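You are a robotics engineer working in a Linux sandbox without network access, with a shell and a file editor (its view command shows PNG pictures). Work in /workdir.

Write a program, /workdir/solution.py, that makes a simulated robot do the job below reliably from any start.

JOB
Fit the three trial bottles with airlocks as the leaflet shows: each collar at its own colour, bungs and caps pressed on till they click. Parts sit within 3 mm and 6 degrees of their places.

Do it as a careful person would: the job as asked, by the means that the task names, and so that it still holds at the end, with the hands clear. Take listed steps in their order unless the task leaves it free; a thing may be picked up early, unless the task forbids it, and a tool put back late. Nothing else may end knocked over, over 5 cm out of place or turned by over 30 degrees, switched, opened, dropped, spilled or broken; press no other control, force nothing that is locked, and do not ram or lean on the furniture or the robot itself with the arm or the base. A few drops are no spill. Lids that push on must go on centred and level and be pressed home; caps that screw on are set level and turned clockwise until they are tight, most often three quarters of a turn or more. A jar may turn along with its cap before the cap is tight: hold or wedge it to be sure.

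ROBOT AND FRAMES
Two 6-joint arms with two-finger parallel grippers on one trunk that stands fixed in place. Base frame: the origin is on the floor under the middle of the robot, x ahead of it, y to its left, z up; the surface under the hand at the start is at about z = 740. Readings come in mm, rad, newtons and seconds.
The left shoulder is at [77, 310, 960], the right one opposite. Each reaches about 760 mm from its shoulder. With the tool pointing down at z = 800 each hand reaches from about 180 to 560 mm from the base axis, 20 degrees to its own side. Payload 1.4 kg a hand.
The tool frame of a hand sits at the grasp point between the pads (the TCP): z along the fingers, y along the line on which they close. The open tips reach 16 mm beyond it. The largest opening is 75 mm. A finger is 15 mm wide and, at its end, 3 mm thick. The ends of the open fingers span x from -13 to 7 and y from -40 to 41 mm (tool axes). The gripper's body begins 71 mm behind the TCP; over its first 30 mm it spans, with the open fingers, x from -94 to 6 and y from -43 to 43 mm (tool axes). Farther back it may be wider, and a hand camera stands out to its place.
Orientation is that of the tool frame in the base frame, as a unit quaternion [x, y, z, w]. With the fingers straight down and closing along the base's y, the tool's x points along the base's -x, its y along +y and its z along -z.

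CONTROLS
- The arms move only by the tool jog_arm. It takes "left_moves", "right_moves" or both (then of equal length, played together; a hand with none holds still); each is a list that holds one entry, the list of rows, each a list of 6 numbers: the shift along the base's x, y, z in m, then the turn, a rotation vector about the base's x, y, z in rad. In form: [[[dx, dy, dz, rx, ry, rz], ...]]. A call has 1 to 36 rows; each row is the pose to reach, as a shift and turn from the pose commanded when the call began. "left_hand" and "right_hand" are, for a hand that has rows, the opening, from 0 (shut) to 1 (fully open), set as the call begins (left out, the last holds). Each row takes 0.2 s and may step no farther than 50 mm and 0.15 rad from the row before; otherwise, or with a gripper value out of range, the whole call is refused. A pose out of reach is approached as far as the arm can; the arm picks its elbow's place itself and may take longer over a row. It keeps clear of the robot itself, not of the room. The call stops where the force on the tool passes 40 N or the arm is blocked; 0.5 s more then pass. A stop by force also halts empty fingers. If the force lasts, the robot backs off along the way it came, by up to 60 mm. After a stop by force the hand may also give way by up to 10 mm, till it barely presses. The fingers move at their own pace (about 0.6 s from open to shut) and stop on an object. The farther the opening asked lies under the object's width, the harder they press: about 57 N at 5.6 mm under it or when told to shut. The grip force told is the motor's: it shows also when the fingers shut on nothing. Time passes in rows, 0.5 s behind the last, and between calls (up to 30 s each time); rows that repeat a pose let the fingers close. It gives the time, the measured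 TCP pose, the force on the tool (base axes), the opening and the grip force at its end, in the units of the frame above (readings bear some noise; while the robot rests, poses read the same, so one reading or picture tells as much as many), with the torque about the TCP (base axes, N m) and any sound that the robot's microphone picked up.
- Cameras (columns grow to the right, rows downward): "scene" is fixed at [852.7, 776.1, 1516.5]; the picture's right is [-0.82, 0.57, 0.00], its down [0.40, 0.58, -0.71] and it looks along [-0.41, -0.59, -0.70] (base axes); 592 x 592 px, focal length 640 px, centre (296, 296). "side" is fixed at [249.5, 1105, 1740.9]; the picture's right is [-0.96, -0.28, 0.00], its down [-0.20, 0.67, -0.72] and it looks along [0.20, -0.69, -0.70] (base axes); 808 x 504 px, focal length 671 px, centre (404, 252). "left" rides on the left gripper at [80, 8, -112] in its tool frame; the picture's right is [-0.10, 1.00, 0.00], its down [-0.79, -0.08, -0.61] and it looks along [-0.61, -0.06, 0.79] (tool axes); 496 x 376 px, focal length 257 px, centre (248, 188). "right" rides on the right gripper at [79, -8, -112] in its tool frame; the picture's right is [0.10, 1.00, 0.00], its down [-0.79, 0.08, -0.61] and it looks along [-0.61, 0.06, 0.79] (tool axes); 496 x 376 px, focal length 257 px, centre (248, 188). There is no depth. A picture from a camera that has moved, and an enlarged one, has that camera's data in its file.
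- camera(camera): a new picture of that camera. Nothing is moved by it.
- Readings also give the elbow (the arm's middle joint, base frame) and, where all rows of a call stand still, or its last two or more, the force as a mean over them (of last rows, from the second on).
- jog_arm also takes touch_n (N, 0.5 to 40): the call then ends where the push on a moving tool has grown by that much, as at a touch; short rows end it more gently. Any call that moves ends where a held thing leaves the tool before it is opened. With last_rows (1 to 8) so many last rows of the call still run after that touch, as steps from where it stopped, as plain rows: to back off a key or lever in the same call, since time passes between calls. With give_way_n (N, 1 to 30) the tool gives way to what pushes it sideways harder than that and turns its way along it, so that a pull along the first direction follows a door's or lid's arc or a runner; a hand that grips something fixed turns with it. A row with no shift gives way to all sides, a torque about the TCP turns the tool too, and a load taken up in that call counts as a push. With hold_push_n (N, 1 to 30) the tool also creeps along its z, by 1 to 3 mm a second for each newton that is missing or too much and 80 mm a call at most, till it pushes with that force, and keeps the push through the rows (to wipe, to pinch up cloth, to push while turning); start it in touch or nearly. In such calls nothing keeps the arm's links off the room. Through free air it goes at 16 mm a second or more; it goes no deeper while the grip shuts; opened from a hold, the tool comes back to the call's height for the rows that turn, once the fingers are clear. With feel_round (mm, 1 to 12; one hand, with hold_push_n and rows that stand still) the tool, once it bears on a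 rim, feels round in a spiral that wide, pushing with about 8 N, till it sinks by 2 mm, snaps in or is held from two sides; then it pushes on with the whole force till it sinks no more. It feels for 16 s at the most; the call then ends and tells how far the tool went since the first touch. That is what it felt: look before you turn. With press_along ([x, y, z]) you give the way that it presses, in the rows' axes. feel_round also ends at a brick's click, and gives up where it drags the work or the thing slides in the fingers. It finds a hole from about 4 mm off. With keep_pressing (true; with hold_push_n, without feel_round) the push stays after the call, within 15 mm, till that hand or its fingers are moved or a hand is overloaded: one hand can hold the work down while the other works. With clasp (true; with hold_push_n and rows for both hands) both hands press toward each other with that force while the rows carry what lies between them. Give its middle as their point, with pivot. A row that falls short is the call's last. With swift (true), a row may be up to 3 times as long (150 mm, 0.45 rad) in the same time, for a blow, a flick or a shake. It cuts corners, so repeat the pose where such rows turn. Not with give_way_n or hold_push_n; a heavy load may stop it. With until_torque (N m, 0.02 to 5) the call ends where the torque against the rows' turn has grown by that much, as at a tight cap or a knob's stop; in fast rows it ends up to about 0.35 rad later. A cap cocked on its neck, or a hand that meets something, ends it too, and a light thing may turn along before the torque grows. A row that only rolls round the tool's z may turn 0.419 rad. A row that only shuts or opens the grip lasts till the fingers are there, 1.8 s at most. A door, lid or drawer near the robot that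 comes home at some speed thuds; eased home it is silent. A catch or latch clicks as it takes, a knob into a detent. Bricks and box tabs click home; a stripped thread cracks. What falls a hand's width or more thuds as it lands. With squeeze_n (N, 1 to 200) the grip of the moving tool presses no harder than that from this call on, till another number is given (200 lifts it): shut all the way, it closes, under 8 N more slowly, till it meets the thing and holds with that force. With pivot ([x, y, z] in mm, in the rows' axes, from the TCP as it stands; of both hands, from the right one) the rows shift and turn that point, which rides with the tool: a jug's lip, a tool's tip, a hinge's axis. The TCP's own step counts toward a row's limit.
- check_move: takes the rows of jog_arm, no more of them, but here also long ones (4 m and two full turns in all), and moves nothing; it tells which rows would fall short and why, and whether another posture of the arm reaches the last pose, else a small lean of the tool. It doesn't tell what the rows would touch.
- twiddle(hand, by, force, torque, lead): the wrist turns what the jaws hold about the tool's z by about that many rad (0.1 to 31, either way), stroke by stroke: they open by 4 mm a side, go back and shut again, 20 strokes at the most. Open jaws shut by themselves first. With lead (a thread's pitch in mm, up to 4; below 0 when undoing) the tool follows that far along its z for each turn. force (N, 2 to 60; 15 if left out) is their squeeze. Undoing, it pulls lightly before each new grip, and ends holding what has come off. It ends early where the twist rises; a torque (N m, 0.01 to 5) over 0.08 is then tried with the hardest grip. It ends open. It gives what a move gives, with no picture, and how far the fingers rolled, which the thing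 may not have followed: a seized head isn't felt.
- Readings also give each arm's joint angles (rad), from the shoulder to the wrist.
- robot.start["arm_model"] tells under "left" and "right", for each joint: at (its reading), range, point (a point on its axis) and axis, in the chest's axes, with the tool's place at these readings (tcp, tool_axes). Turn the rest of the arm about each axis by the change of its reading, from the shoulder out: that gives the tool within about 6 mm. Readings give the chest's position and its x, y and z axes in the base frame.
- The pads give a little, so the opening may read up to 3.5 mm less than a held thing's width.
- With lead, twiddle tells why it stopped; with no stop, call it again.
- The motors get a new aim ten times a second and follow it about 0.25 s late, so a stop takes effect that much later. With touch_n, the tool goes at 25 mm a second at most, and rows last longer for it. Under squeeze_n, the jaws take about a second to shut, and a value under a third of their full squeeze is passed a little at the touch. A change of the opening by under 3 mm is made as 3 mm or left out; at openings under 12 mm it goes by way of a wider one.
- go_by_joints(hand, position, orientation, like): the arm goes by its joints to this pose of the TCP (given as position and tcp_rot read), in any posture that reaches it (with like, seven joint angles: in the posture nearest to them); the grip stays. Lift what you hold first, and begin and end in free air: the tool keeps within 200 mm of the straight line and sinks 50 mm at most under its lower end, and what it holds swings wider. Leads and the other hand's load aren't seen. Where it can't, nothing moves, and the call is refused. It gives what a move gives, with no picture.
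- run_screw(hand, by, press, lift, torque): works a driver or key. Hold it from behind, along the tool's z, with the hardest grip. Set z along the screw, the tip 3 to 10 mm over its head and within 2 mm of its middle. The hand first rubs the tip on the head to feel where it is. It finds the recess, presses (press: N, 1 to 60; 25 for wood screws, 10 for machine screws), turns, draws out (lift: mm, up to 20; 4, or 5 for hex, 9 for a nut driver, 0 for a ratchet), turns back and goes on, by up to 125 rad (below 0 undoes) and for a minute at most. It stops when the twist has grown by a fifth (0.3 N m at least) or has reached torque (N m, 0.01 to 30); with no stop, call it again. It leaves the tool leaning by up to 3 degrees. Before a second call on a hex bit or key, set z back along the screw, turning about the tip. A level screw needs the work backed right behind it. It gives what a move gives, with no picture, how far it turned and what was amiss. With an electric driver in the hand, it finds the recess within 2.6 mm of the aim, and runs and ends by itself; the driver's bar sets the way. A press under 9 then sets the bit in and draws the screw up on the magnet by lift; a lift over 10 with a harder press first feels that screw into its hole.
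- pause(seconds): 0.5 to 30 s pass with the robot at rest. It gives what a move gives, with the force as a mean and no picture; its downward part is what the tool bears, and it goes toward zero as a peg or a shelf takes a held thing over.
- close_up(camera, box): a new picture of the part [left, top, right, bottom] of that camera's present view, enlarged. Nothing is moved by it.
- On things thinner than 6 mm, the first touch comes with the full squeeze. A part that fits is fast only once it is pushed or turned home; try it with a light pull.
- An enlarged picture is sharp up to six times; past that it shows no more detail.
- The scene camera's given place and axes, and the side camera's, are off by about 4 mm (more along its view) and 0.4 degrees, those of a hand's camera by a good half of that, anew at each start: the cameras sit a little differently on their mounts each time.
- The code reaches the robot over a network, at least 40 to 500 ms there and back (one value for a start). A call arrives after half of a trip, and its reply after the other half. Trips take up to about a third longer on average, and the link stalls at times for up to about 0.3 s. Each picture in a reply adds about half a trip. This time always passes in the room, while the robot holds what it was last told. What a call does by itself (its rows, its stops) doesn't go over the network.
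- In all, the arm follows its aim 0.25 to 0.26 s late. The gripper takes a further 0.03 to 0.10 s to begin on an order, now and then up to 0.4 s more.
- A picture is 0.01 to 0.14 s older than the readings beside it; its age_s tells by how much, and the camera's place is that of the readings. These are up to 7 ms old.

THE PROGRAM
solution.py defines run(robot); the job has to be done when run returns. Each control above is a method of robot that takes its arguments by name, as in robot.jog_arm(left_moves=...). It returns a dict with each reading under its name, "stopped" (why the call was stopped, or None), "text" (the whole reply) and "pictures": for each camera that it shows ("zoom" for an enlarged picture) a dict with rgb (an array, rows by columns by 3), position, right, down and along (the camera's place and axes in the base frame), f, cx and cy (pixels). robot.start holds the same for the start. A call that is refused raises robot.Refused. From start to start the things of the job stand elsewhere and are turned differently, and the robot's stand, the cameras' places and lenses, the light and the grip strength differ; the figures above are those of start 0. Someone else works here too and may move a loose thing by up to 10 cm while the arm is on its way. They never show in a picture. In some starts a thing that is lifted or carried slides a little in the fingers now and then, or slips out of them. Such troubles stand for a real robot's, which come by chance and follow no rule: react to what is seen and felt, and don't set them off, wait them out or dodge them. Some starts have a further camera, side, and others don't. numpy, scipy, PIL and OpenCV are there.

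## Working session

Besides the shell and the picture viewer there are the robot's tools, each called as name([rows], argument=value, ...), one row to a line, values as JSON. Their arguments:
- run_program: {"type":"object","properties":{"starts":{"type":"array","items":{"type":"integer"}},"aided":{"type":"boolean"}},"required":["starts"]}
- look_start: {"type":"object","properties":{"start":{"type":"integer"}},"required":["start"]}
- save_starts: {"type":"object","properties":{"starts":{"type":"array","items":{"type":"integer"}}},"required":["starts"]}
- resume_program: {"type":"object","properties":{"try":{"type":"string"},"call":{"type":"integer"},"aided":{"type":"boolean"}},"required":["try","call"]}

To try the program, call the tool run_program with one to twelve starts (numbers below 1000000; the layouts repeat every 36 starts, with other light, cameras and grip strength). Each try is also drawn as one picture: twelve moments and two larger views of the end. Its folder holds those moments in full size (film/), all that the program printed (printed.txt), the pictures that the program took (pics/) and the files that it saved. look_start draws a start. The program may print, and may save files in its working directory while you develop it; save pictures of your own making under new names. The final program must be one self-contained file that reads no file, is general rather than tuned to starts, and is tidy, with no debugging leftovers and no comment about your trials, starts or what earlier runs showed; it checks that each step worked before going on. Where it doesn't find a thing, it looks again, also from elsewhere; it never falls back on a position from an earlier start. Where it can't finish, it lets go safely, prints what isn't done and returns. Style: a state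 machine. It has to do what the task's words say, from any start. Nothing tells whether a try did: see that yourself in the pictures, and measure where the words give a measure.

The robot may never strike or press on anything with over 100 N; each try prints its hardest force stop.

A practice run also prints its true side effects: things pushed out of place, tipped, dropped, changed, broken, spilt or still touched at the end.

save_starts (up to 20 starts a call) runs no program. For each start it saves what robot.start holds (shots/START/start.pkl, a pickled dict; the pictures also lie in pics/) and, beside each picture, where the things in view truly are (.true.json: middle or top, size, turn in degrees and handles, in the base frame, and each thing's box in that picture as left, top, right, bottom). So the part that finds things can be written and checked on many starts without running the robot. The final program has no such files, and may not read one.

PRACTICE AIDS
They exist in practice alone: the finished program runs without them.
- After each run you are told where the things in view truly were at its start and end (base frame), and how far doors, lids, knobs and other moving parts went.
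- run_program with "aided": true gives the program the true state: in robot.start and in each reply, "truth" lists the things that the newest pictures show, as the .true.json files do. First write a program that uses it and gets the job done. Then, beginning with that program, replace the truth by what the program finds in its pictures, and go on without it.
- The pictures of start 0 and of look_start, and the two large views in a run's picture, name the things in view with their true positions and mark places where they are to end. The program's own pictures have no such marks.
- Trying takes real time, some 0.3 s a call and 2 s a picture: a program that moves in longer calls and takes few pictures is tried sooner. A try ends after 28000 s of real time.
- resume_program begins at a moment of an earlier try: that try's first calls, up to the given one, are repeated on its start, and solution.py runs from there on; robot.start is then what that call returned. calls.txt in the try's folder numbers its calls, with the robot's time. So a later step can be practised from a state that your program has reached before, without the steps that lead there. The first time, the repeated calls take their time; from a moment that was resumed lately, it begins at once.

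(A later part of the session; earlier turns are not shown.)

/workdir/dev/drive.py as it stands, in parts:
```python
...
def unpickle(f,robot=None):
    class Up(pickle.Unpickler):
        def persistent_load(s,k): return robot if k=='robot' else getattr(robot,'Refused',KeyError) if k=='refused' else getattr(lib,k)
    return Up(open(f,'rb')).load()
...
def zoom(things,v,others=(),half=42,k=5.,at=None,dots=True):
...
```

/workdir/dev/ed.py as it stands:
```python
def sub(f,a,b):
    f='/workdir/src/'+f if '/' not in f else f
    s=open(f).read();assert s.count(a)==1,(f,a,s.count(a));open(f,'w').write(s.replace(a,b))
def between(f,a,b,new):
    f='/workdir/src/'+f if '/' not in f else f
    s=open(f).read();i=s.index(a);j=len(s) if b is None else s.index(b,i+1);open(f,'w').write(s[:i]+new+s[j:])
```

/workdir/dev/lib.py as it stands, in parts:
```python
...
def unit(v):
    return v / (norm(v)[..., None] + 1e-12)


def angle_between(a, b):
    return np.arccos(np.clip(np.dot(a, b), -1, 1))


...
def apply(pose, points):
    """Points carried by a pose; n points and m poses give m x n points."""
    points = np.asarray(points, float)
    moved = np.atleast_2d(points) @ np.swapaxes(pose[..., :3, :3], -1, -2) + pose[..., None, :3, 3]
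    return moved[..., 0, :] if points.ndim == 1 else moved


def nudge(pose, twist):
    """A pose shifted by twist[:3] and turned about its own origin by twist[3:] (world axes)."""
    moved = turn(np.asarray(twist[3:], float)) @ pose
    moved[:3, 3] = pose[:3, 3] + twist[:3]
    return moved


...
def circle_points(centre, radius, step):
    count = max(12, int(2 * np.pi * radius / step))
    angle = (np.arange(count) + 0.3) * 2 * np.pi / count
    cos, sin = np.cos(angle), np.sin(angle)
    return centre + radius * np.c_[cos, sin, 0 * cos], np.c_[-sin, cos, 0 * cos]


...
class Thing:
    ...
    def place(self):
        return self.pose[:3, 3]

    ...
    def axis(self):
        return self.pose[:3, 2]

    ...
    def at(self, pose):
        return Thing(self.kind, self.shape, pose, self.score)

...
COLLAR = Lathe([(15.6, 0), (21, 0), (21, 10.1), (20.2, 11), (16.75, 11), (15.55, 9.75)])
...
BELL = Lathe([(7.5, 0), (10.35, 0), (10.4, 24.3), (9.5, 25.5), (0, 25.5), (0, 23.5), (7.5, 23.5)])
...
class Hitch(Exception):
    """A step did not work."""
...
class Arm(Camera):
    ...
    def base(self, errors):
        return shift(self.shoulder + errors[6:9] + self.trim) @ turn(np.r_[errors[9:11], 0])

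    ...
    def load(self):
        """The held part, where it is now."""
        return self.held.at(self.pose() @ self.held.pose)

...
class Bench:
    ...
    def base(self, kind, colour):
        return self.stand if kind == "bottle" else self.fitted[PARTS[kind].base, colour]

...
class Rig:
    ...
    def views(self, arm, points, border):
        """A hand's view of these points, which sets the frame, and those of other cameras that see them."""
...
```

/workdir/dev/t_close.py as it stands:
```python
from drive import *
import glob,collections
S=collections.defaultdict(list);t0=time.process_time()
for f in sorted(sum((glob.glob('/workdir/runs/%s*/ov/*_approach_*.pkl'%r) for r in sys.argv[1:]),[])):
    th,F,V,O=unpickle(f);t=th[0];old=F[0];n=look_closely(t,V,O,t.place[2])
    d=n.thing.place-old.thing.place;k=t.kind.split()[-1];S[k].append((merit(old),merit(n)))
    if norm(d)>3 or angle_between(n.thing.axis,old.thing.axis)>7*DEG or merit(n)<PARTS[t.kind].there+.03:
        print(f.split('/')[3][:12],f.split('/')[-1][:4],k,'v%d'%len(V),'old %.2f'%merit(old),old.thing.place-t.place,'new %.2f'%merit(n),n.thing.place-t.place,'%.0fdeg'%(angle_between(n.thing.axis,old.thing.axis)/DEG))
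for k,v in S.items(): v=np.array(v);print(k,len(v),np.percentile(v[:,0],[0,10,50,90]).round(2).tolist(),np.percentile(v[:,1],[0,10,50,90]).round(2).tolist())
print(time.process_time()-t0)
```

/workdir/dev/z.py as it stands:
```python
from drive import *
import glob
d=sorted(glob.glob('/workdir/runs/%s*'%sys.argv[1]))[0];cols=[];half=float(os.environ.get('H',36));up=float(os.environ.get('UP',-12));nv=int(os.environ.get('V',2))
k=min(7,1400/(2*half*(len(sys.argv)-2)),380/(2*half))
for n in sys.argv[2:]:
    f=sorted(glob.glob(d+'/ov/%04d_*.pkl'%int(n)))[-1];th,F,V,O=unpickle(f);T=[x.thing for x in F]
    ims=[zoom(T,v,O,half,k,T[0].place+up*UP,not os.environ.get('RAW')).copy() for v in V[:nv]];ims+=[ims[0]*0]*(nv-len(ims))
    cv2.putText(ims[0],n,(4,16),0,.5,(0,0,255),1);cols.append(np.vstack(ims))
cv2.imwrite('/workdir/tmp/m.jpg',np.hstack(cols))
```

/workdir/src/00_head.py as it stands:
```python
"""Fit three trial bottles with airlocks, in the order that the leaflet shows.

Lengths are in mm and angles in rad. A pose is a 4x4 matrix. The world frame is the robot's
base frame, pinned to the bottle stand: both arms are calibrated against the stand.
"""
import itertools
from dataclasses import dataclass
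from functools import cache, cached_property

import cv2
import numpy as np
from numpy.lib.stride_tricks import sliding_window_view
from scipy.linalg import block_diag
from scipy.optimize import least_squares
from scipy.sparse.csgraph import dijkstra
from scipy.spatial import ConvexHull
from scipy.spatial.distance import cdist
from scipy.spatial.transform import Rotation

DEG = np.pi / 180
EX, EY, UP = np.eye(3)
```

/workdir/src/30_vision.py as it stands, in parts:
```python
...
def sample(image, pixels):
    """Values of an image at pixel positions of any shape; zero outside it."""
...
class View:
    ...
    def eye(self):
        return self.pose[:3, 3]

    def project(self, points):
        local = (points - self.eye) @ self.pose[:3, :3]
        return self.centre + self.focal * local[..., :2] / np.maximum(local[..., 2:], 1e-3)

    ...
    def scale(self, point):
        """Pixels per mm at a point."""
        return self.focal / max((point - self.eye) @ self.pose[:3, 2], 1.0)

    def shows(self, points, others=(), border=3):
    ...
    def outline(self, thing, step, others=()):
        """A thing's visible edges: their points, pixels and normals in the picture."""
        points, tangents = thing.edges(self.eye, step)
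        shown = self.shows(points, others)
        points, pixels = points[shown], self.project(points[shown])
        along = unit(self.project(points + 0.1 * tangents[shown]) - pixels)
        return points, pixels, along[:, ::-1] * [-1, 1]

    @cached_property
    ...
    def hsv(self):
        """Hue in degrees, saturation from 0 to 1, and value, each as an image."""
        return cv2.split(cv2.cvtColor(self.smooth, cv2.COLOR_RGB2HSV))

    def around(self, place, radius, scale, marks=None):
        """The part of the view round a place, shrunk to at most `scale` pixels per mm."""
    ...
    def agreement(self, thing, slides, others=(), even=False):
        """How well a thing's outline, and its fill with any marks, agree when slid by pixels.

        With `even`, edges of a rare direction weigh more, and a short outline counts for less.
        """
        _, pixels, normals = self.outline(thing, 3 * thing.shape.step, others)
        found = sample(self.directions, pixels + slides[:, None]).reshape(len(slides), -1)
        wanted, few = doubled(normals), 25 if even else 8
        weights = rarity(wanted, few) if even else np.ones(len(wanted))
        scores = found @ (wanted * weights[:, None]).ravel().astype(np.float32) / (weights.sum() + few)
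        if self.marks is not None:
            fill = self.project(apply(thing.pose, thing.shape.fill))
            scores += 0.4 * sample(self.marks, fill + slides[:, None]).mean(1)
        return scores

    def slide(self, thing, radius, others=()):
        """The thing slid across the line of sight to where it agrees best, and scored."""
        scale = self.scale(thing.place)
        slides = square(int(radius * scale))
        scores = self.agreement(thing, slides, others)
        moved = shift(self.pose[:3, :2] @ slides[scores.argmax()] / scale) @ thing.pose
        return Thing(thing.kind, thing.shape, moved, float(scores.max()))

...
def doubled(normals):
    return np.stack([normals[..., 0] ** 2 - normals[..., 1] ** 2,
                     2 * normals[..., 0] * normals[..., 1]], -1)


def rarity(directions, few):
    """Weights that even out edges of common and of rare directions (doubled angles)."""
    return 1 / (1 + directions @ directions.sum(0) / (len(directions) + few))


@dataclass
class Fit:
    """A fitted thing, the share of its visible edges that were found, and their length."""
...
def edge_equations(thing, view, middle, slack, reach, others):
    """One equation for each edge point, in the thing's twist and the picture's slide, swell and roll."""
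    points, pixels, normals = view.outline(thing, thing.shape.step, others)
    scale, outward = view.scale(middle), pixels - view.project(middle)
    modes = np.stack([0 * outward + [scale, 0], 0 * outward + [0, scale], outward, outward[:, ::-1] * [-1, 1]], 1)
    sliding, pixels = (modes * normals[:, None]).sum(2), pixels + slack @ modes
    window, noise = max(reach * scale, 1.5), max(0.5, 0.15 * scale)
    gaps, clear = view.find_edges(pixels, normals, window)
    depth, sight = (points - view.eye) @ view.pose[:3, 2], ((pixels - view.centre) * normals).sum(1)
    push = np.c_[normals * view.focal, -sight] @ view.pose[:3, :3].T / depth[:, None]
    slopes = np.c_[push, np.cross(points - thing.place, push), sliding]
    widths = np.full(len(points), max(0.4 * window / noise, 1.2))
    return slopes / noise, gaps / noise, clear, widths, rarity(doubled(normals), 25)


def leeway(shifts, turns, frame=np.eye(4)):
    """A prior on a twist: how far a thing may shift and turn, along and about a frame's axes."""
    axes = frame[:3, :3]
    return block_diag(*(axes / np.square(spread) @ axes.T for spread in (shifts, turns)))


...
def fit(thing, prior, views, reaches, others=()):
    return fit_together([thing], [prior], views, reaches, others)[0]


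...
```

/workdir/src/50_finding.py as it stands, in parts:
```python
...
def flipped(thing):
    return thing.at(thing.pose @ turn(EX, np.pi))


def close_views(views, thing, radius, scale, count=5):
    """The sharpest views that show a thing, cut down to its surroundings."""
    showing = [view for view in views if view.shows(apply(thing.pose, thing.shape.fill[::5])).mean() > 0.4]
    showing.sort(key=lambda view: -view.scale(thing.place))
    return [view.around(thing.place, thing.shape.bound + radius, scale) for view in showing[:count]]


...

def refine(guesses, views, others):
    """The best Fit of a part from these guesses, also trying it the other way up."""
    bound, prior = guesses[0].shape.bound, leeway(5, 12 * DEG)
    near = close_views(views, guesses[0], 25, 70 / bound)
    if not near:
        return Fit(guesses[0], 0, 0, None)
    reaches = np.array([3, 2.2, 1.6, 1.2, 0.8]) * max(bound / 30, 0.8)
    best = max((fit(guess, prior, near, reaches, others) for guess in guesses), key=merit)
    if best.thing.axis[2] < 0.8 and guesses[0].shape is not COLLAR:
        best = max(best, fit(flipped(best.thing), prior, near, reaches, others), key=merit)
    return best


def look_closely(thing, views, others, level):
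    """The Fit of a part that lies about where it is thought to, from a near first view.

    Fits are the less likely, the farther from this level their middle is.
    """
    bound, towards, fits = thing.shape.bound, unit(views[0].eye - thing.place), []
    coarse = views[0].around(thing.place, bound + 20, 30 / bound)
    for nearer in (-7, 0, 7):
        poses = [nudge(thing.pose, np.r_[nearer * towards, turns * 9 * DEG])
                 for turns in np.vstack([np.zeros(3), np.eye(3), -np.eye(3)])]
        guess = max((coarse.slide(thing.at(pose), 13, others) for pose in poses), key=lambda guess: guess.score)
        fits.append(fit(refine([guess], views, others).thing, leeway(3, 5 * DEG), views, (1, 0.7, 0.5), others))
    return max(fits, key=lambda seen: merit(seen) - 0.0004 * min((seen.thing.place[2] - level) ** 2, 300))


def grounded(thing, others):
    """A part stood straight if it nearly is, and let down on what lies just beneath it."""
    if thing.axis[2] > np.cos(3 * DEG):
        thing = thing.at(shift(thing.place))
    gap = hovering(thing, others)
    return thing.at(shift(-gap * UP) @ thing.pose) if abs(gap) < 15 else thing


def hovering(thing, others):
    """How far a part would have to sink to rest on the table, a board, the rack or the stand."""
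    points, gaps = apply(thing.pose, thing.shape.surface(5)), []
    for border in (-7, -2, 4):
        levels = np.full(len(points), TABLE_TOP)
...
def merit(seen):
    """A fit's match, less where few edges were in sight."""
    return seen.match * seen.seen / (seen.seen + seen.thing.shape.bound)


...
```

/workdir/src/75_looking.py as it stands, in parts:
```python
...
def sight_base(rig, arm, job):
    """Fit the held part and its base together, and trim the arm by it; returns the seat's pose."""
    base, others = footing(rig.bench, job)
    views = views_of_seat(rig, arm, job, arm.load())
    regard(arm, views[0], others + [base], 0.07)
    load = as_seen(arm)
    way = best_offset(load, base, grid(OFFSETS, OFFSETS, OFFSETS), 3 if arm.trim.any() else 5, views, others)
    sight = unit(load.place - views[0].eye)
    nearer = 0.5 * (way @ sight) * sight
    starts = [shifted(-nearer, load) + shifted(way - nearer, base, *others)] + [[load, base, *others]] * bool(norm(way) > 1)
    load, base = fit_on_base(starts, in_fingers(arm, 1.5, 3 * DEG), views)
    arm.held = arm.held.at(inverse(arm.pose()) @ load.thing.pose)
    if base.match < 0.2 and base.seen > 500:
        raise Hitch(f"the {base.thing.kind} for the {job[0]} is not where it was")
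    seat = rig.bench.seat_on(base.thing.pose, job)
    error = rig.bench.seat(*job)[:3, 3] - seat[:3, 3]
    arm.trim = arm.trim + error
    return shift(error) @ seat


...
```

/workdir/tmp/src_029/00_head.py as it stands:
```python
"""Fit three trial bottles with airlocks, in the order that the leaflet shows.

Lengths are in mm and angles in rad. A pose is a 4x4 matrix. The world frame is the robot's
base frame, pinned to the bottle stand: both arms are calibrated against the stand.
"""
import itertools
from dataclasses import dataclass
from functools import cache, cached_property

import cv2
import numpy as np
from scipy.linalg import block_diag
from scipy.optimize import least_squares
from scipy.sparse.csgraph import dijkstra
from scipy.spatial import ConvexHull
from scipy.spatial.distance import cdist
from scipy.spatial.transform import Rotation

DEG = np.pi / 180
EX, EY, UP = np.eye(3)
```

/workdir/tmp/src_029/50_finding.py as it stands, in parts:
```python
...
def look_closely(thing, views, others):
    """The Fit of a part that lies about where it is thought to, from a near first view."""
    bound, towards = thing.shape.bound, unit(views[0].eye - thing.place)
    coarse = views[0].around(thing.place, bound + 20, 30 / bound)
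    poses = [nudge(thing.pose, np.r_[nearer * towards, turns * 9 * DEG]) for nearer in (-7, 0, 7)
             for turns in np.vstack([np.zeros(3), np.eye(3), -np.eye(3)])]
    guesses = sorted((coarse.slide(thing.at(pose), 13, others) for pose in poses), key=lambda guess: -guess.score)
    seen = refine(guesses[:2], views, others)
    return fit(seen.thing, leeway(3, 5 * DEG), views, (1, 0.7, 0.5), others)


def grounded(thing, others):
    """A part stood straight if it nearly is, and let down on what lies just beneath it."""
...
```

View /workdir/tmp/m.jpg

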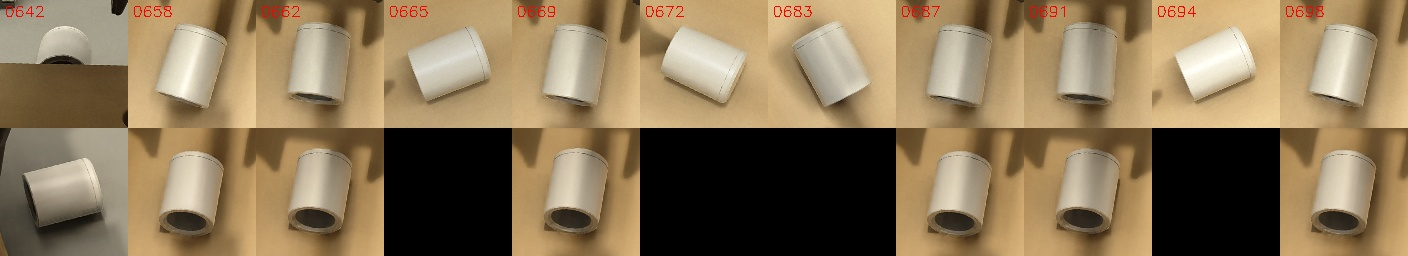

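```bash
cd /workdir/runs; awk '/^[a-z_]+ call/{c=$3} c>=395&&c<=445' 030_start9/out.txt | cut -c1-170 | grep -v "^    jog" | grep -v " call " | head -50; cd ../dev; H=28 UP=0 python3 z.py 030_start9 $(ls ../runs/030_start9/ov/04[0-3]*approach*.pkl | xargs -n1 basename | cut -c1-4);python3 - <<'X'
import json,glob,numpy as np,collections
S=collections.defaultdict(list)
for n in range(36):
    T={}
    for f in glob.glob(f'/workdir/shots/{n}/**/*.true.json',recursive=True):
        d=json.load(open(f))
        for t in (d if isinstance(d,list) else d.get('things',d)): T[(t['name'],tuple(np.round(t['centre'])))]=t
    for (nm,c),t in T.items(): S[nm.split()[-1]].append(int(round(t.get('tilt',0)/5)*5))
for k,v in S.items(): print(k,sorted(collections.Counter(v).items()))
X
```

```text
    route bung [454.1 289.6 760.4] t120 left cost 20.0 slant 117 tilt 2 back 64 trim [0. 0. 0.] -> [ -0.   -1.    0.  512.6 424.9 767. ]
    fit 401 v2 bung m0.48/661 d [ 0.4  1.3 -2.  -0.9 -0.9  1.4]
    route bung [454.1 289.6 760.3] t119 left cost 20.4 slant 117 tilt 1 back 64 trim [-0.4 -1.3  1.9] -> [ -0.   -1.    0.  512.6 424.9 767. ]
    regard 406 bung d [ 1.5  0.4 -3.2  0.  -3.5 -0.1]
    route bung [512.6 424.9 767. ] t89 left cost 6.2 slant 54 tilt 36 back 56 trim [0. 0. 0.] -> ('bung', 'red')
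    fit 415 v1 bung m0.40/394 d [ 3.1  1.1  4.3 10.4 -0.   0.1]
## Trying again: the bung is not where it was.
    found 6 bung [519 425 767] t89 0.48
    route bung [519.3 424.6 766.6] t89 left cost 6.3 slant 54 tilt 35 back 56 trim [0. 0. 0.] -> ('bung', 'red')
    fit 426 v1 bung m0.39/383 d [-4.5  3.   0.1 10.2  0.  -0.5]
    fit 429 v1 bung m0.25/367 d [ -0.3 -10.5  -7.2  -6.   -0.4   2.1]
## Trying again: the bung is not where it was.
    found 5 bung [521 421 767] t88 0.48
    route bung [520.7 421.3 766.6] t88 left cost 5.9 slant 54 tilt 34 back 59 trim [0. 0. 0.] -> ('bung', 'red')
    fit 439 v1 bung m0.43/393 d [-4.8  4.5  3.1 11.4  0.1 -1.1]
    route bung [520.7 421.3 768.3] t99 left cost 8.3 slant 65 tilt 34 back 60 trim [ 4.8 -4.5 -1.5] -> ('bung', 'red')
    regard 444 bung d [-0.7 -0.6 -0.4 -0.  -9.3 -0.1]
stand [(0, 36)]
bottle [(0, 77), (10, 1), (45, 1), (60, 1), (65, 2), (75, 1), (90, 25)]
collar [(0, 104), (20, 1), (25, 2), (30, 1)]
body [(0, 82), (55, 1), (65, 1), (90, 24)]
bell [(0, 86), (90, 22)]
bung [(0, 63), (60, 6), (65, 1), (90, 1), (180, 1)]
cap [(0, 29), (15, 1), (20, 3), (25, 2), (30, 1)]
```

View /workdir/tmp/m.jpg

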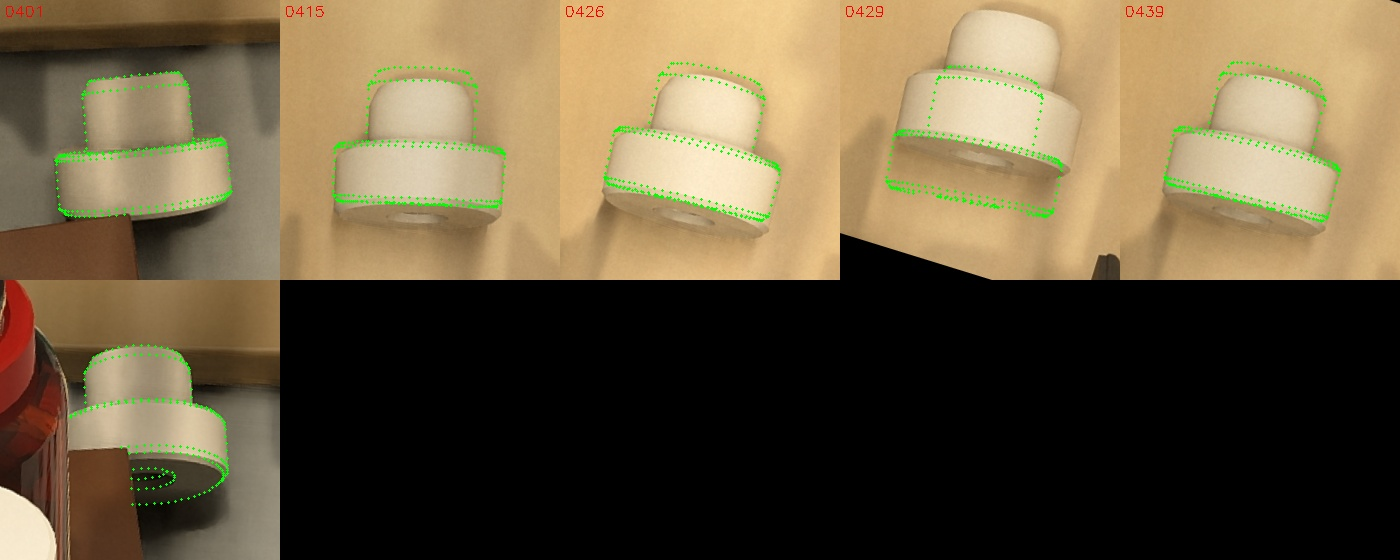

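```bash
cd /workdir/dev; cat > e.py <<'X'
from ed import *
f='30_vision.py'
sub('00_head.py','import ConvexHull','import ConvexHull, KDTree')
sub(f,'''    return slopes / noise, gaps / noise, clear, widths, rarity(doubled(normals), 25)''',
'''    shares = 1 / KDTree(pixels).query_ball_point(pixels, 1.4 * thing.shape.step * scale, return_length=True)
    return slopes / noise, gaps / noise, clear, widths, shares * rarity(doubled(normals) * shares[:, None] / shares.mean(), 25)''' if 0 else
'''    crowding = KDTree(pixels).query_ball_point(pixels, 1.4 * thing.shape.step * scale, return_length=True)
    return slopes / noise, gaps / noise, clear, widths, evened(doubled(normals), 3 / np.maximum(crowding, 3), 25)''')
between(f,'def rarity(','@dataclass','''def evened(directions, weights, few):
    """The weights of edge points, raised for rare directions (doubled angles) and lowered for common ones."""
    return weights / (1 + directions @ (weights @ directions) / (weights.sum() + few))


''')
sub(f,'''        weights = rarity(wanted, few) if even else np.ones(len(wanted))
''','''        weights = evened(even * wanted, np.ones(len(wanted)), few)
''')
f='50_finding.py'
between(f,'def refine(','def grounded(','''def refine(guesses, views, others):
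    """The best Fit of a part from these guesses, also trying it the other way up."""
    shape, prior = guesses[0].shape, leeway(5, 12 * DEG)
    near = close_views(views, guesses[0], 25, 70 / shape.bound)
    if not near:
        return Fit(guesses[0], 0, 0, None)
    reaches = np.array([3, 2.2, 1.6, 1.2, 0.8]) * max(shape.bound / 30, 0.8)
    best = max((fit(guess, prior, near, reaches, others) for guess in guesses), key=merit)
    if shape is BELL:
        wrong_way = mouth_sign(best.thing, near, others) < -0.1
        return fit(flipped(best.thing), prior, near, reaches[2:], others) if wrong_way else best
    if best.thing.axis[2] < 0.8 and shape is not COLLAR:
        other = fit(flipped(best.thing), prior, near, reaches, others)
        return other if merit(other) > merit(best) + 0.04 else best
    return best


def mouth_sign(bell, views, others):
    """The evidence that a bell's mouth is at its foot: that end looks dark, and the other one bright."""
    sign = 0.0
    for view, end in itertools.product(views, (-1, 1)):
        face = apply(bell.pose, circle_points(end * BELL.height / 2 * UP, 3.5, 2)[0])
        facing = end * unit(view.eye - face.mean(0)) @ bell.axis
        if facing > 0.2 and view.shows(face, others).all():
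            white = np.percentile(sample(view.hsv[2], view.project(apply(bell.pose, BELL.fill))), 75)
            sign += end * facing * (np.median(sample(view.hsv[2], view.project(face))) / (white + 1) - 0.55)
    return sign


def look_closely(thing, views, others, level):
    """The Fit of a part that lies about where it is thought to, from a near first view.

    Fits are the less likely, the farther from this level their middle is.
    """
    bound, towards, fits = thing.shape.bound, unit(views[0].eye - thing.place), []
    coarse = views[0].around(thing.place, bound + 20, 30 / bound)
    tipping = 26 * DEG * unit(np.cross(UP, thing.axis)) * (thing.axis[2] < 0.99)
    for nearer, tipped in [(-7, 0), (0, 0), (7, 0)] + [(0, -1), (0, 1)] * bool(tipping.any()):
        poses = [nudge(thing.pose, np.r_[nearer * towards, tipped * tipping + turns * 9 * DEG])
                 for turns in np.vstack([np.zeros(3), np.eye(3), -np.eye(3)])]
        guess = max((coarse.slide(thing.at(pose), 13, others) for pose in poses), key=lambda guess: guess.score)
        fits.append(fit(refine([guess], views, others).thing, leeway(3, 5 * DEG), views, (1, 0.7, 0.5), others))
    return max(fits, key=lambda seen: merit(seen) - 0.0004 * min((seen.thing.place[2] - level) ** 2, 300)
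               - 0.1 * angle_between(seen.thing.axis, thing.axis).clip(0, 0.5))


''')
X
python3 e.py; python3 build.py; cat > t_mouth.py <<'X'
from drive import *
import glob
for f in sorted(sum((glob.glob('/workdir/runs/%s*/ov/*_approach_bell.pkl'%r) for r in sys.argv[1:]),[])):
    th,F,V,O=unpickle(f);t=F[0].thing;print(f.split('/')[3][9:],f.split('/')[-1][1:4],'t%d'%(angle_between(t.axis,UP)/DEG),*['%.2f'%mouth_sign(t,[v],O) for v in V],end=' | ')
X
python3 t_mouth.py 029 030 & timeout 570 python3 t_close.py 029 030; wait
```

```text
1 641 t0 0.24 0.29 | 1 680 t0 0.27 0.08 | 1 696 t0 0.28 0.32 | 1 730 t0 0.32 0.20 | 1 734 t0 0.31 0.32 | 1 750 t0 0.17 0.32 | 10 536 t0 0.23 0.00 | 10 565 t0 0.28 0.00 | 10 594 t0 0.30 0.32 | 10 610 t0 0.30 0.36 | 4 527 t0 0.32 0.36 | 4 556 t0 0.33 0.40 | 4 581 t0 0.20 0.55 | 5 528 t0 0.25 0.38 | 5 559 t0 0.24 0.49 | 5 588 t0 0.21 0.45 | 3 471 t0 0.33 0.51 | 3 515 t92 0.00 | 3 524 t0 0.23 0.43 | 3 553 t87 -0.00 0.00 | 3 557 t88 -0.04 0.00 | 3 572 t88 0.00 | 9 595 t0 0.26 0.43 | 9 634 t81 0.00 0.00 | 9 638 t93 0.00 0.00 | 9 642 t87 0.00 0.00 | 9 658 t85 0.00 0.04 | 9 662 t92 0.00 -0.16 | 9 665 t89 0.00 | 9 669 t94 0.00 -0.14 | 9 672 t88 0.00 | 9 683 t88 0.00 | 9 687 t84 0.00 0.12 | 9 691 t92 0.00 -0.13 | 9 694 t88 0.00 | 9 698 t86 0.00 0.00 | 029_start1 0591 body v2 old 0.42 [ 1.  -0.1 -0.8] new 0.45 [-2.1  0.4  1.9] 1deg
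029_start10 0381 body v2 old 0.13 [-0.2  0.2  0.3] new 0.15 [ 2.5 -1.9  4.6] 9deg
029_start10 0393 body v2 old 0.37 [-0.8 -0.2  0.4] new 0.38 [ 2.   0.4 -0.8] 1deg
029_start4 0471 body v1 old 0.31 [ 0.   0.3 -0.4] new 0.44 [0.  1.2 1.5] 7deg
029_start4 0495 body v1 old 0.34 [-0.  -0.1  0.4] new 0.36 [ 0.1 -2.1  4.8] 13deg
029_start9 0477 bung v2 old 0.27 [-0.3  0.3 -0.1] new 0.36 [  2.7 -11.9   0.3] 173deg
029_start9 0489 bung v2 old 0.41 [ 0.3  0.6 -1. ] new 0.40 [-4.2 -0.9  0.9] 1deg
029_start9 0533 bung v2 old 0.49 [-0.  -0.9  1.8] new 0.38 [ 0.2 -0.3  1.1] 2deg
029_start9 0537 bung v2 old 0.40 [ 0.1  0.1 -0.3] new 0.35 [ 0.2  0.4 -1.4] 1deg
030_start21 0320 bung v1 old 0.53 [-2.8 -7.6 13.9] new 0.66 [-2.2 -0.2  0.9] 0deg
030_start21 0343 bung v1 old 0.53 [-3.8 -8.6 14.1] new 0.53 [ 0.9 -2.9  1. ] 4deg
030_start21 0365 bung v1 old 0.54 [-8.4 -6.9 13.5] new 0.48 [-0.5 -1.5  2.3] 3deg
030_start21 0368 bung v1 old 0.46 [ 0.4  0.2 -1. ] new 0.68 [  8.1   4.9 -11.7] 1deg
030_start21 0528 body v2 old 0.22 [-1.5  0.7 -1. ] new 0.26 [-1.3  0.6 -1.1] 1deg
030_start3 0515 bell v1 old 0.50 [ 1.9  4.3 -9.5] new 0.58 [-1.   0.4  0.8] 179deg
030_start9 0197 bottle v2 old 0.35 [-0.   0.4  1.1] new 0.52 [0.2 0.4 0.6] 9deg
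030_start9 0205 bottle v2 old 0.34 [ 1.8  0.8 -2.5] new 0.46 [ 1.7  0.  -1.6] 8deg
030_start9 0415 bung v1 old 0.40 [3.1 1.1 4.3] new 0.44 [3.1 1.1 4.3] 0deg
030_start9 0426 bung v1 old 0.39 [-4.5  3.   0.1] new 0.42 [-4.5  3.   0.1] 0deg
030_start9 0429 bung v1 old 0.25 [ -0.3 -10.5  -7.2] new 0.63 [ 0.8 -2.9  3.6] 4deg
030_start9 0541 body v2 old 0.32 [ 4.8 -2.8 -3.2] new 0.35 [-0.7 -1.   0.6] 3deg
030_start9 0634 bell v2 old 0.66 [2.8 1.9 0.6] new 0.71 [0.  1.6 1.7] 175deg
030_start9 0638 bell v2 old 0.61 [-2.5 -0.9  0.9] new 0.62 [-1.  -0.9  0.8] 180deg
030_start9 0642 bell v2 old 0.72 [ 0.5 -1.   0.9] new 0.77 [ 0.1 -0.6  0.2] 176deg
030_start9 0662 bell v2 old 0.57 [ 0.9  1.8 -0.2] new 0.62 [ 0.9  2.6 -0.5] 177deg
030_start9 0665 bell v1 old 0.77 [-0.8 -1.8  2.1] new 0.68 [-1.  -1.5  1.1] 177deg
030_start9 0669 bell v2 old 0.59 [-0.6  1.8 -3.6] new 0.66 [-0.5  1.7 -2.3] 180deg
030_start9 0672 bell v1 old 0.76 [ 0.2 -1.3  3.1] new 0.74 [ 0.2 -1.9  3.1] 177deg
030_start9 0683 bell v1 old 0.73 [-1.6 -1.5  0.2] new 0.66 [-1.6 -1.5 -0.4] 179deg
030_start9 0691 bell v2 old 0.57 [ 1.6  0.  -0.2] new 0.66 [ 1.5  0.9 -0.7] 177deg
030_start9 0694 bell v1 old 0.64 [ 0.6 -1.3  8.4] new 0.68 [-1.6 -0.8  1.1] 178deg
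bottle 55 [0.31, 0.36, 0.43, 0.52] [0.41, 0.43, 0.49, 0.56]
collar 27 [0.65, 0.66, 0.73, 0.84] [0.64, 0.67, 0.73, 0.85]
bung 44 [0.25, 0.4, 0.64, 0.71] [0.35, 0.43, 0.68, 0.73]
body 37 [0.13, 0.32, 0.37, 0.43] [0.15, 0.33, 0.41, 0.47]
bell 36 [0.5, 0.58, 0.73, 0.81] [0.55, 0.64, 0.74, 0.82]
cap 20 [0.66, 0.72, 0.77, 0.82] [0.67, 0.74, 0.78, 0.82]
192.63412498600002
```

```bash
cd /workdir/dev; cat > t_hyp.py <<'X'
from drive import *
import glob
rows=[]
for a in sys.argv[1:]:
    run,n=a.split(':');f=glob.glob('/workdir/runs/%s/ov/%04d_approach*.pkl'%(run,int(n)))[0];th,F,V,O=unpickle(f);t=th[0];L=[]
    rf=lib.refine;ft=lib.fit
    def rf2(g,v,o): r=rf(g,v,o);L.append((g[0],r));return r
    lib.refine=rf2;best=lib.look_closely(t,V,O,t.place[2]);lib.refine=rf
    ims=[]
    for g,r in L:
        r2=fit(r.thing,leeway(3,5*DEG),V,(1,.7,.5),O)
        print(n,'guess t%.0f %.2f'%(angle_between(g.axis,UP)/DEG,g.score),g.place-t.place,'-> t%.0f %.2f -> t%.0f %.2f'%(angle_between(r.thing.axis,UP)/DEG,merit(r),angle_between(r2.thing.axis,UP)/DEG,merit(r2)),r2.thing.place-t.place)
        ims.append(zoom([r2.thing],V[0],O,28,5,t.place))
    rows.append(np.hstack(ims+[ims[0]*0]*(5-len(ims))))
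cv2.imwrite('/workdir/tmp/m.jpg',np.vstack(rows))
X
python3 t_hyp.py 030_start9:415 029_start9:533 030_start21:365
```

```text
415 guess t99 0.54 [ 3.5  3.5 -7.1] -> t100 0.38 -> t100 0.43 [3.4 1.9 0.1]
415 guess t99 0.57 [ 2.2  1.9 -0.2] -> t100 0.36 -> t100 0.43 [2.7 1.9 0.2]
415 guess t99 0.56 [3.  0.1 6.5] -> t100 0.39 -> t100 0.44 [3.1 1.1 4.3]
415 guess t55 0.35 [ 3.5  0.4 -0.2] -> t56 0.22 -> t56 0.24 [ 2.8 -0.3 -0.7]
415 guess t107 0.38 [-0.6 -8.9  0.4] -> t100 0.22 -> t101 0.31 [ 0.4 -9.2 -0.5]
533 guess t58 0.48 [-0.5  3.8 -5.7] -> t57 0.31 -> t57 0.38 [ 0.2 -0.3  1.1]
533 guess t58 0.49 [-0.   0.5  0.5] -> t59 0.35 -> t58 0.31 [-0.  -0.7  2.6]
533 guess t58 0.50 [-0.2 -2.8  6.6] -> t59 0.37 -> t59 0.33 [-0.1 -3.2  7. ]
533 guess t23 0.31 [-5.1 -4.5 -3.7] -> t23 0.20 -> t24 0.24 [-3.4 -7.2  0.2]
533 guess t75 0.37 [ 0.2 -2.  -1.9] -> t77 0.26 -> t77 0.29 [ 0.1 -4.2  1. ]
365 guess t64 0.42 [ 4.5  1.8 -5.5] -> t64 0.43 -> t64 0.48 [-0.5 -1.5  2.3]
365 guess t64 0.44 [ 1.3 -0.8  0.1] -> t64 0.41 -> t64 0.48 [-0.5 -1.5  2.3]
365 guess t64 0.45 [-4.3 -2.9  4.7] -> t62 0.32 -> t61 0.47 [-8.4 -6.9 13.5]
365 guess t30 0.22 [-4.9 -3.1 -5.9] -> t32 0.15 -> t32 0.20 [-3.8 -2.7 -7.1]
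365 guess t73 0.29 [-13.   10.2   1.3] -> t66 0.21 -> t66 0.29 [-12.2  12.2  -2.2]
```

View /workdir/tmp/m.jpg

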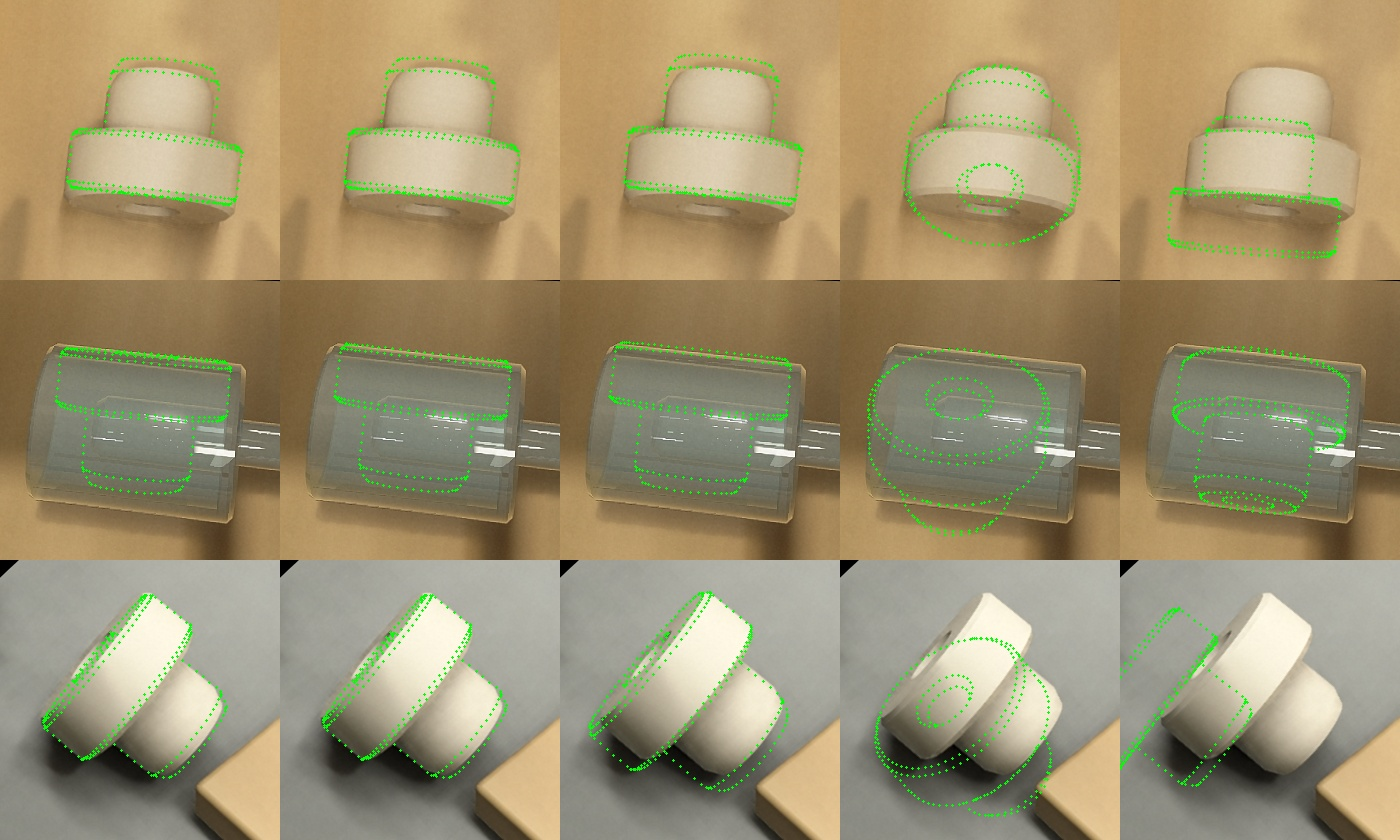

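```bash
cd /workdir/dev; cat > e.py <<'X'
from ed import *
f='30_vision.py'
sub(f,'''        """A thing's visible edges: their points, pixels and normals in the picture."""''',
'''        """A thing's visible edges: their points, pixels, normals, and weights that are less where they crowd."""''')
sub(f,'''        return points, pixels, along[:, ::-1] * [-1, 1]
''','''        crowding = KDTree(pixels).query_ball_point(pixels, 1.3 * step * self.scale(thing.place), return_length=True)
        return points, pixels, along[:, ::-1] * [-1, 1], 3 / np.maximum(crowding, 3)
''')
sub(f,'_, pixels, normals = self.outline','_, pixels, normals, weights = self.outline')
sub(f,'evened(even * wanted, np.ones(len(wanted)), few)','evened(even * wanted, weights, few)')
sub(f,'wanted, few = doubled(normals), 25 if even else 8','wanted, few = doubled(normals), 15 if even else 5')
sub(f,'points, pixels, normals = view.outline','points, pixels, normals, weights = view.outline')
between(f,'    crowding = KDTree(pixels).query_ball_point(pixels, 1.4','def leeway','''    return slopes / noise, gaps / noise, clear, widths, evened(doubled(normals), weights, 25)


''')
f='50_finding.py'
between(f,'    if shape is BELL:','def mouth_sign','''    margin = 0.04 + (1.5 * mouth_sign(best.thing, near, others) if shape is BELL else 0)
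    if margin < 0 or (best.thing.axis[2] < 0.8 and shape is not COLLAR):
        other = fit(flipped(best.thing), prior, near, reaches, others)
        return other if merit(other) > merit(best) + margin else best
    return best


''')
between(f,'    bound, towards, fits =','    return max(fits','''    bound, towards = thing.shape.bound, unit(views[0].eye - thing.place)
    coarse = views[0].around(thing.place, bound + 20, 30 / bound)
    tipping = 26 * DEG * unit(np.cross(UP, thing.axis)) * (thing.axis[2] < 0.99)
    guesses = [max((coarse.slide(thing.at(nudge(thing.pose, np.r_[nearer * towards, turns])), 13, others)
                    for nearer in (-7, 0, 7)), key=lambda guess: guess.score)
               for turns in np.vstack([np.zeros(3), 9 * DEG * np.eye(3), -9 * DEG * np.eye(3), tipping, -tipping])]
    guesses = [coarse.slide(thing, 13, others)] + sorted(guesses, key=lambda guess: -guess.score)[:3]
    fits = [fit(refine([guess], views, others).thing, leeway(3, 5 * DEG), views, (1, 0.7, 0.5), others)
            for guess in guesses]
''')
sub('75_looking.py','''    if base.match < 0.2''','''    if job[0] == "bell" and mouth_sign(load.thing, views, others) < -0.15:
        arm.held = flipped(arm.held)
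        raise Hitch("the bell is upside down")
    if base.match < 0.2''')
X
python3 e.py; python3 build.py; (timeout 570 python3 t_parts.py 9 12 21 33 3 27 1 > ../tmp/a.txt 2>&1 &) ; timeout 570 python3 t_close.py 029 030; sleep 120; cat ../tmp/a.txt
```

```text
029_start10 0381 body v2 old 0.13 [-0.2  0.2  0.3] new 0.15 [-0.6  0.9  1. ] 1deg
029_start10 0393 body v2 old 0.37 [-0.8 -0.2  0.4] new 0.37 [ 2.1  0.4 -0.9] 1deg
029_start4 0401 body v2 old 0.34 [-0.   0.2 -0.1] new 0.36 [-0.5  1.7  2.8] 0deg
029_start4 0471 body v1 old 0.31 [ 0.   0.3 -0.4] new 0.44 [0.  1.2 1.5] 7deg
029_start4 0495 body v1 old 0.34 [-0.  -0.1  0.4] new 0.34 [ 0.2 -1.   6.4] 23deg
029_start9 0477 bung v2 old 0.27 [-0.3  0.3 -0.1] new 0.32 [ 0.6 -2.5  1.2] 0deg
029_start9 0489 bung v2 old 0.41 [ 0.3  0.6 -1. ] new 0.56 [ -1.6  10.2 -15.1] 180deg
029_start9 0533 bung v2 old 0.49 [-0.  -0.9  1.8] new 0.36 [-0.  -0.5  2.2] 0deg
029_start9 0537 bung v2 old 0.40 [ 0.1  0.1 -0.3] new 0.38 [ 0.2 -8.2  9.7] 8deg
030_start21 0320 bung v1 old 0.53 [-2.8 -7.6 13.9] new 0.66 [-2.2 -0.2  0.9] 0deg
030_start21 0343 bung v1 old 0.53 [-3.8 -8.6 14.1] new 0.70 [ 0.6 -2.   2. ] 1deg
030_start21 0365 bung v1 old 0.54 [-8.4 -6.9 13.5] new 0.67 [-0.6 -0.5  2.5] 1deg
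030_start21 0368 bung v1 old 0.46 [ 0.4  0.2 -1. ] new 0.68 [  8.2   4.9 -11.7] 1deg
030_start21 0524 body v2 old 0.33 [-2.2 -1.9 -0.5] new 0.46 [ 3.8 -2.1  0.8] 4deg
030_start21 0528 body v2 old 0.22 [-1.5  0.7 -1. ] new 0.42 [4.6 0.6 1.2] 12deg
030_start3 0515 bell v1 old 0.50 [ 1.9  4.3 -9.5] new 0.58 [-0.9  0.4  0.8] 180deg
030_start9 0197 bottle v2 old 0.35 [-0.   0.4  1.1] new 0.56 [0.2 0.4 0.7] 8deg
030_start9 0205 bottle v2 old 0.34 [ 1.8  0.8 -2.5] new 0.47 [ 1.5 -0.3 -1.3] 8deg
030_start9 0415 bung v1 old 0.40 [3.1 1.1 4.3] new 0.64 [ 3.  -1.5  2.6] 10deg
030_start9 0426 bung v1 old 0.39 [-4.5  3.   0.1] new 0.64 [-3.9 -0.5  2.8] 10deg
030_start9 0429 bung v1 old 0.25 [ -0.3 -10.5  -7.2] new 0.53 [ 0.4 -1.8  0.3] 3deg
030_start9 0439 bung v1 old 0.43 [-4.8  4.5  3.1] new 0.63 [-4.8  1.9  2.6] 9deg
030_start9 0541 body v2 old 0.32 [ 4.8 -2.8 -3.2] new 0.34 [-0.4 -1.   0.5] 3deg
030_start9 0634 bell v2 old 0.66 [2.8 1.9 0.6] new 0.69 [0.  1.6 1.7] 175deg
030_start9 0638 bell v2 old 0.61 [-2.5 -0.9  0.9] new 0.61 [-1.1 -0.9  0.9] 180deg
030_start9 0662 bell v2 old 0.57 [ 0.9  1.8 -0.2] new 0.64 [ 0.9  2.6 -0.5] 177deg
030_start9 0669 bell v2 old 0.59 [-0.6  1.8 -3.6] new 0.66 [-0.5  1.7 -2.3] 180deg
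030_start9 0691 bell v2 old 0.57 [ 1.6  0.  -0.2] new 0.65 [ 1.5  0.9 -0.7] 177deg
030_start9 0694 bell v1 old 0.64 [ 0.6 -1.3  8.4] new 0.57 [ 1.5 -2.4  8.5] 179deg
bottle 55 [0.31, 0.36, 0.43, 0.52] [0.4, 0.44, 0.49, 0.56]
collar 27 [0.65, 0.66, 0.73, 0.84] [0.59, 0.66, 0.73, 0.84]
bung 44 [0.25, 0.4, 0.64, 0.71] [0.32, 0.56, 0.68, 0.73]
body 37 [0.13, 0.32, 0.37, 0.43] [0.15, 0.33, 0.41, 0.47]
bell 36 [0.5, 0.58, 0.73, 0.81] [0.56, 0.62, 0.75, 0.83]
cap 20 [0.66, 0.72, 0.77, 0.82] [0.67, 0.74, 0.78, 0.83]
197.652210299
9 59.4s [26] 18
   bott 0.51; bott 0.54; bott 0.50; red  0.62; yell 0.67; gree 0.68; bung 0.54 ?[454. 290. 760.] 120; bung 0.60; bell 0.61; bell 0.61; bell 0.67; bung 0.63; body 0.41; body 0.43; body 0.44; cap 0.70 ?[ 348. -184.  746.] 0; cap 0.71 ?[ 440. -212.  755.] 0; cap 0.72
12 37.9s [21] 18
   bott 0.57; bott 0.55; bott 0.52 ![ 8.  1. -1.] 0/0; red  0.65; yell 0.64; gree 0.62; bung 0.56; bung 0.58; bung 0.59 ?[339. 421. 752.] 0; bell 0.65; bell 0.67; bell 0.56; body 0.45 ![ 1.  8. -9.] 0/0; body 0.42; body 0.39; cap 0.73 ?[341. -37. 747.] 4; cap 0.69 ?[ 466. -159.  746.] 1; cap 0.73
21 47.0s [23] 18
   bott 0.51; bott 0.58; bott 0.58; red  0.65; yell 0.63; gree 0.62; bung 0.60 ?[378. 316. 762.] 0; bung 0.60; bell 0.66; bell 0.60; bung 0.53; bell 0.68; body 0.41; body 0.42; body 0.41; cap 0.61; cap 0.69 ?[ 329. -169.  745.] 1; cap 0.75 ?[ 336. -232.  747.] 3
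33 59.2s [32] 18
   bott 0.57; bott 0.45; bott 0.43 ![-6.  8. -2.] 65/62; red  0.63; yell 0.66; gree 0.61; bung 0.57; bell 0.66; bell 0.65; bell 0.60; bung 0.59 ?[201. 347. 753.] 2; bung 0.52; body 0.31 ![10. -8.  0.] 0/0; body 0.37; body 0.41; cap 0.67; cap 0.65 ?[ 330. -191.  753.] 23; cap 0.71 ?[ 318. -118.  755.] 1
3 41.4s [22] 18
   bott 0.56 ![7. 2. 1.] 90/90; bott 0.54; bott 0.59; red  0.65; yell 0.67; gree 0.59; bung 0.56 ![5. 5. 1.] 0/0; bung 0.54; bung 0.53 ?[309. 341. 752.] 0; bell 0.62; bell 0.65; bell 0.52; body 0.42; body 0.39; body 0.39; cap 0.68 ?[ 411. -228.  756.] 2; cap 0.64; cap 0.70 ?[ 299. -245.  747.] 3
27 38.1s [21] 18
   bott 0.56; bott 0.58; bott 0.51; red  0.63; yell 0.57 ![-2.  4.  5.] 24/24; gree 0.61; bung 0.54; bung 0.59 ?[418. 392. 762.] 0; bung 0.59; bell 0.61; bell 0.61; bell 0.64; body 0.42; body 0.43; body 0.39; cap 0.66 ?[441. -44. 755.] 1; cap 0.67; cap 0.54 ?[371.  25. 751.] 18
1 48.4s [23] 18
   bott 0.58; bott 0.58; bott 0.59; red  0.66; yell 0.68; gree 0.61; bung 0.60; bung 0.56 ?[356. 413. 752.] 0; bell 0.65; bell 0.61; bell 0.60; bung 0.59; body 0.42; body 0.40; body 0.43; cap 0.70 ?[437. -59. 755.] 0; cap 0.69; cap 0.61 ?[ 381. -130.  753.] 23
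```

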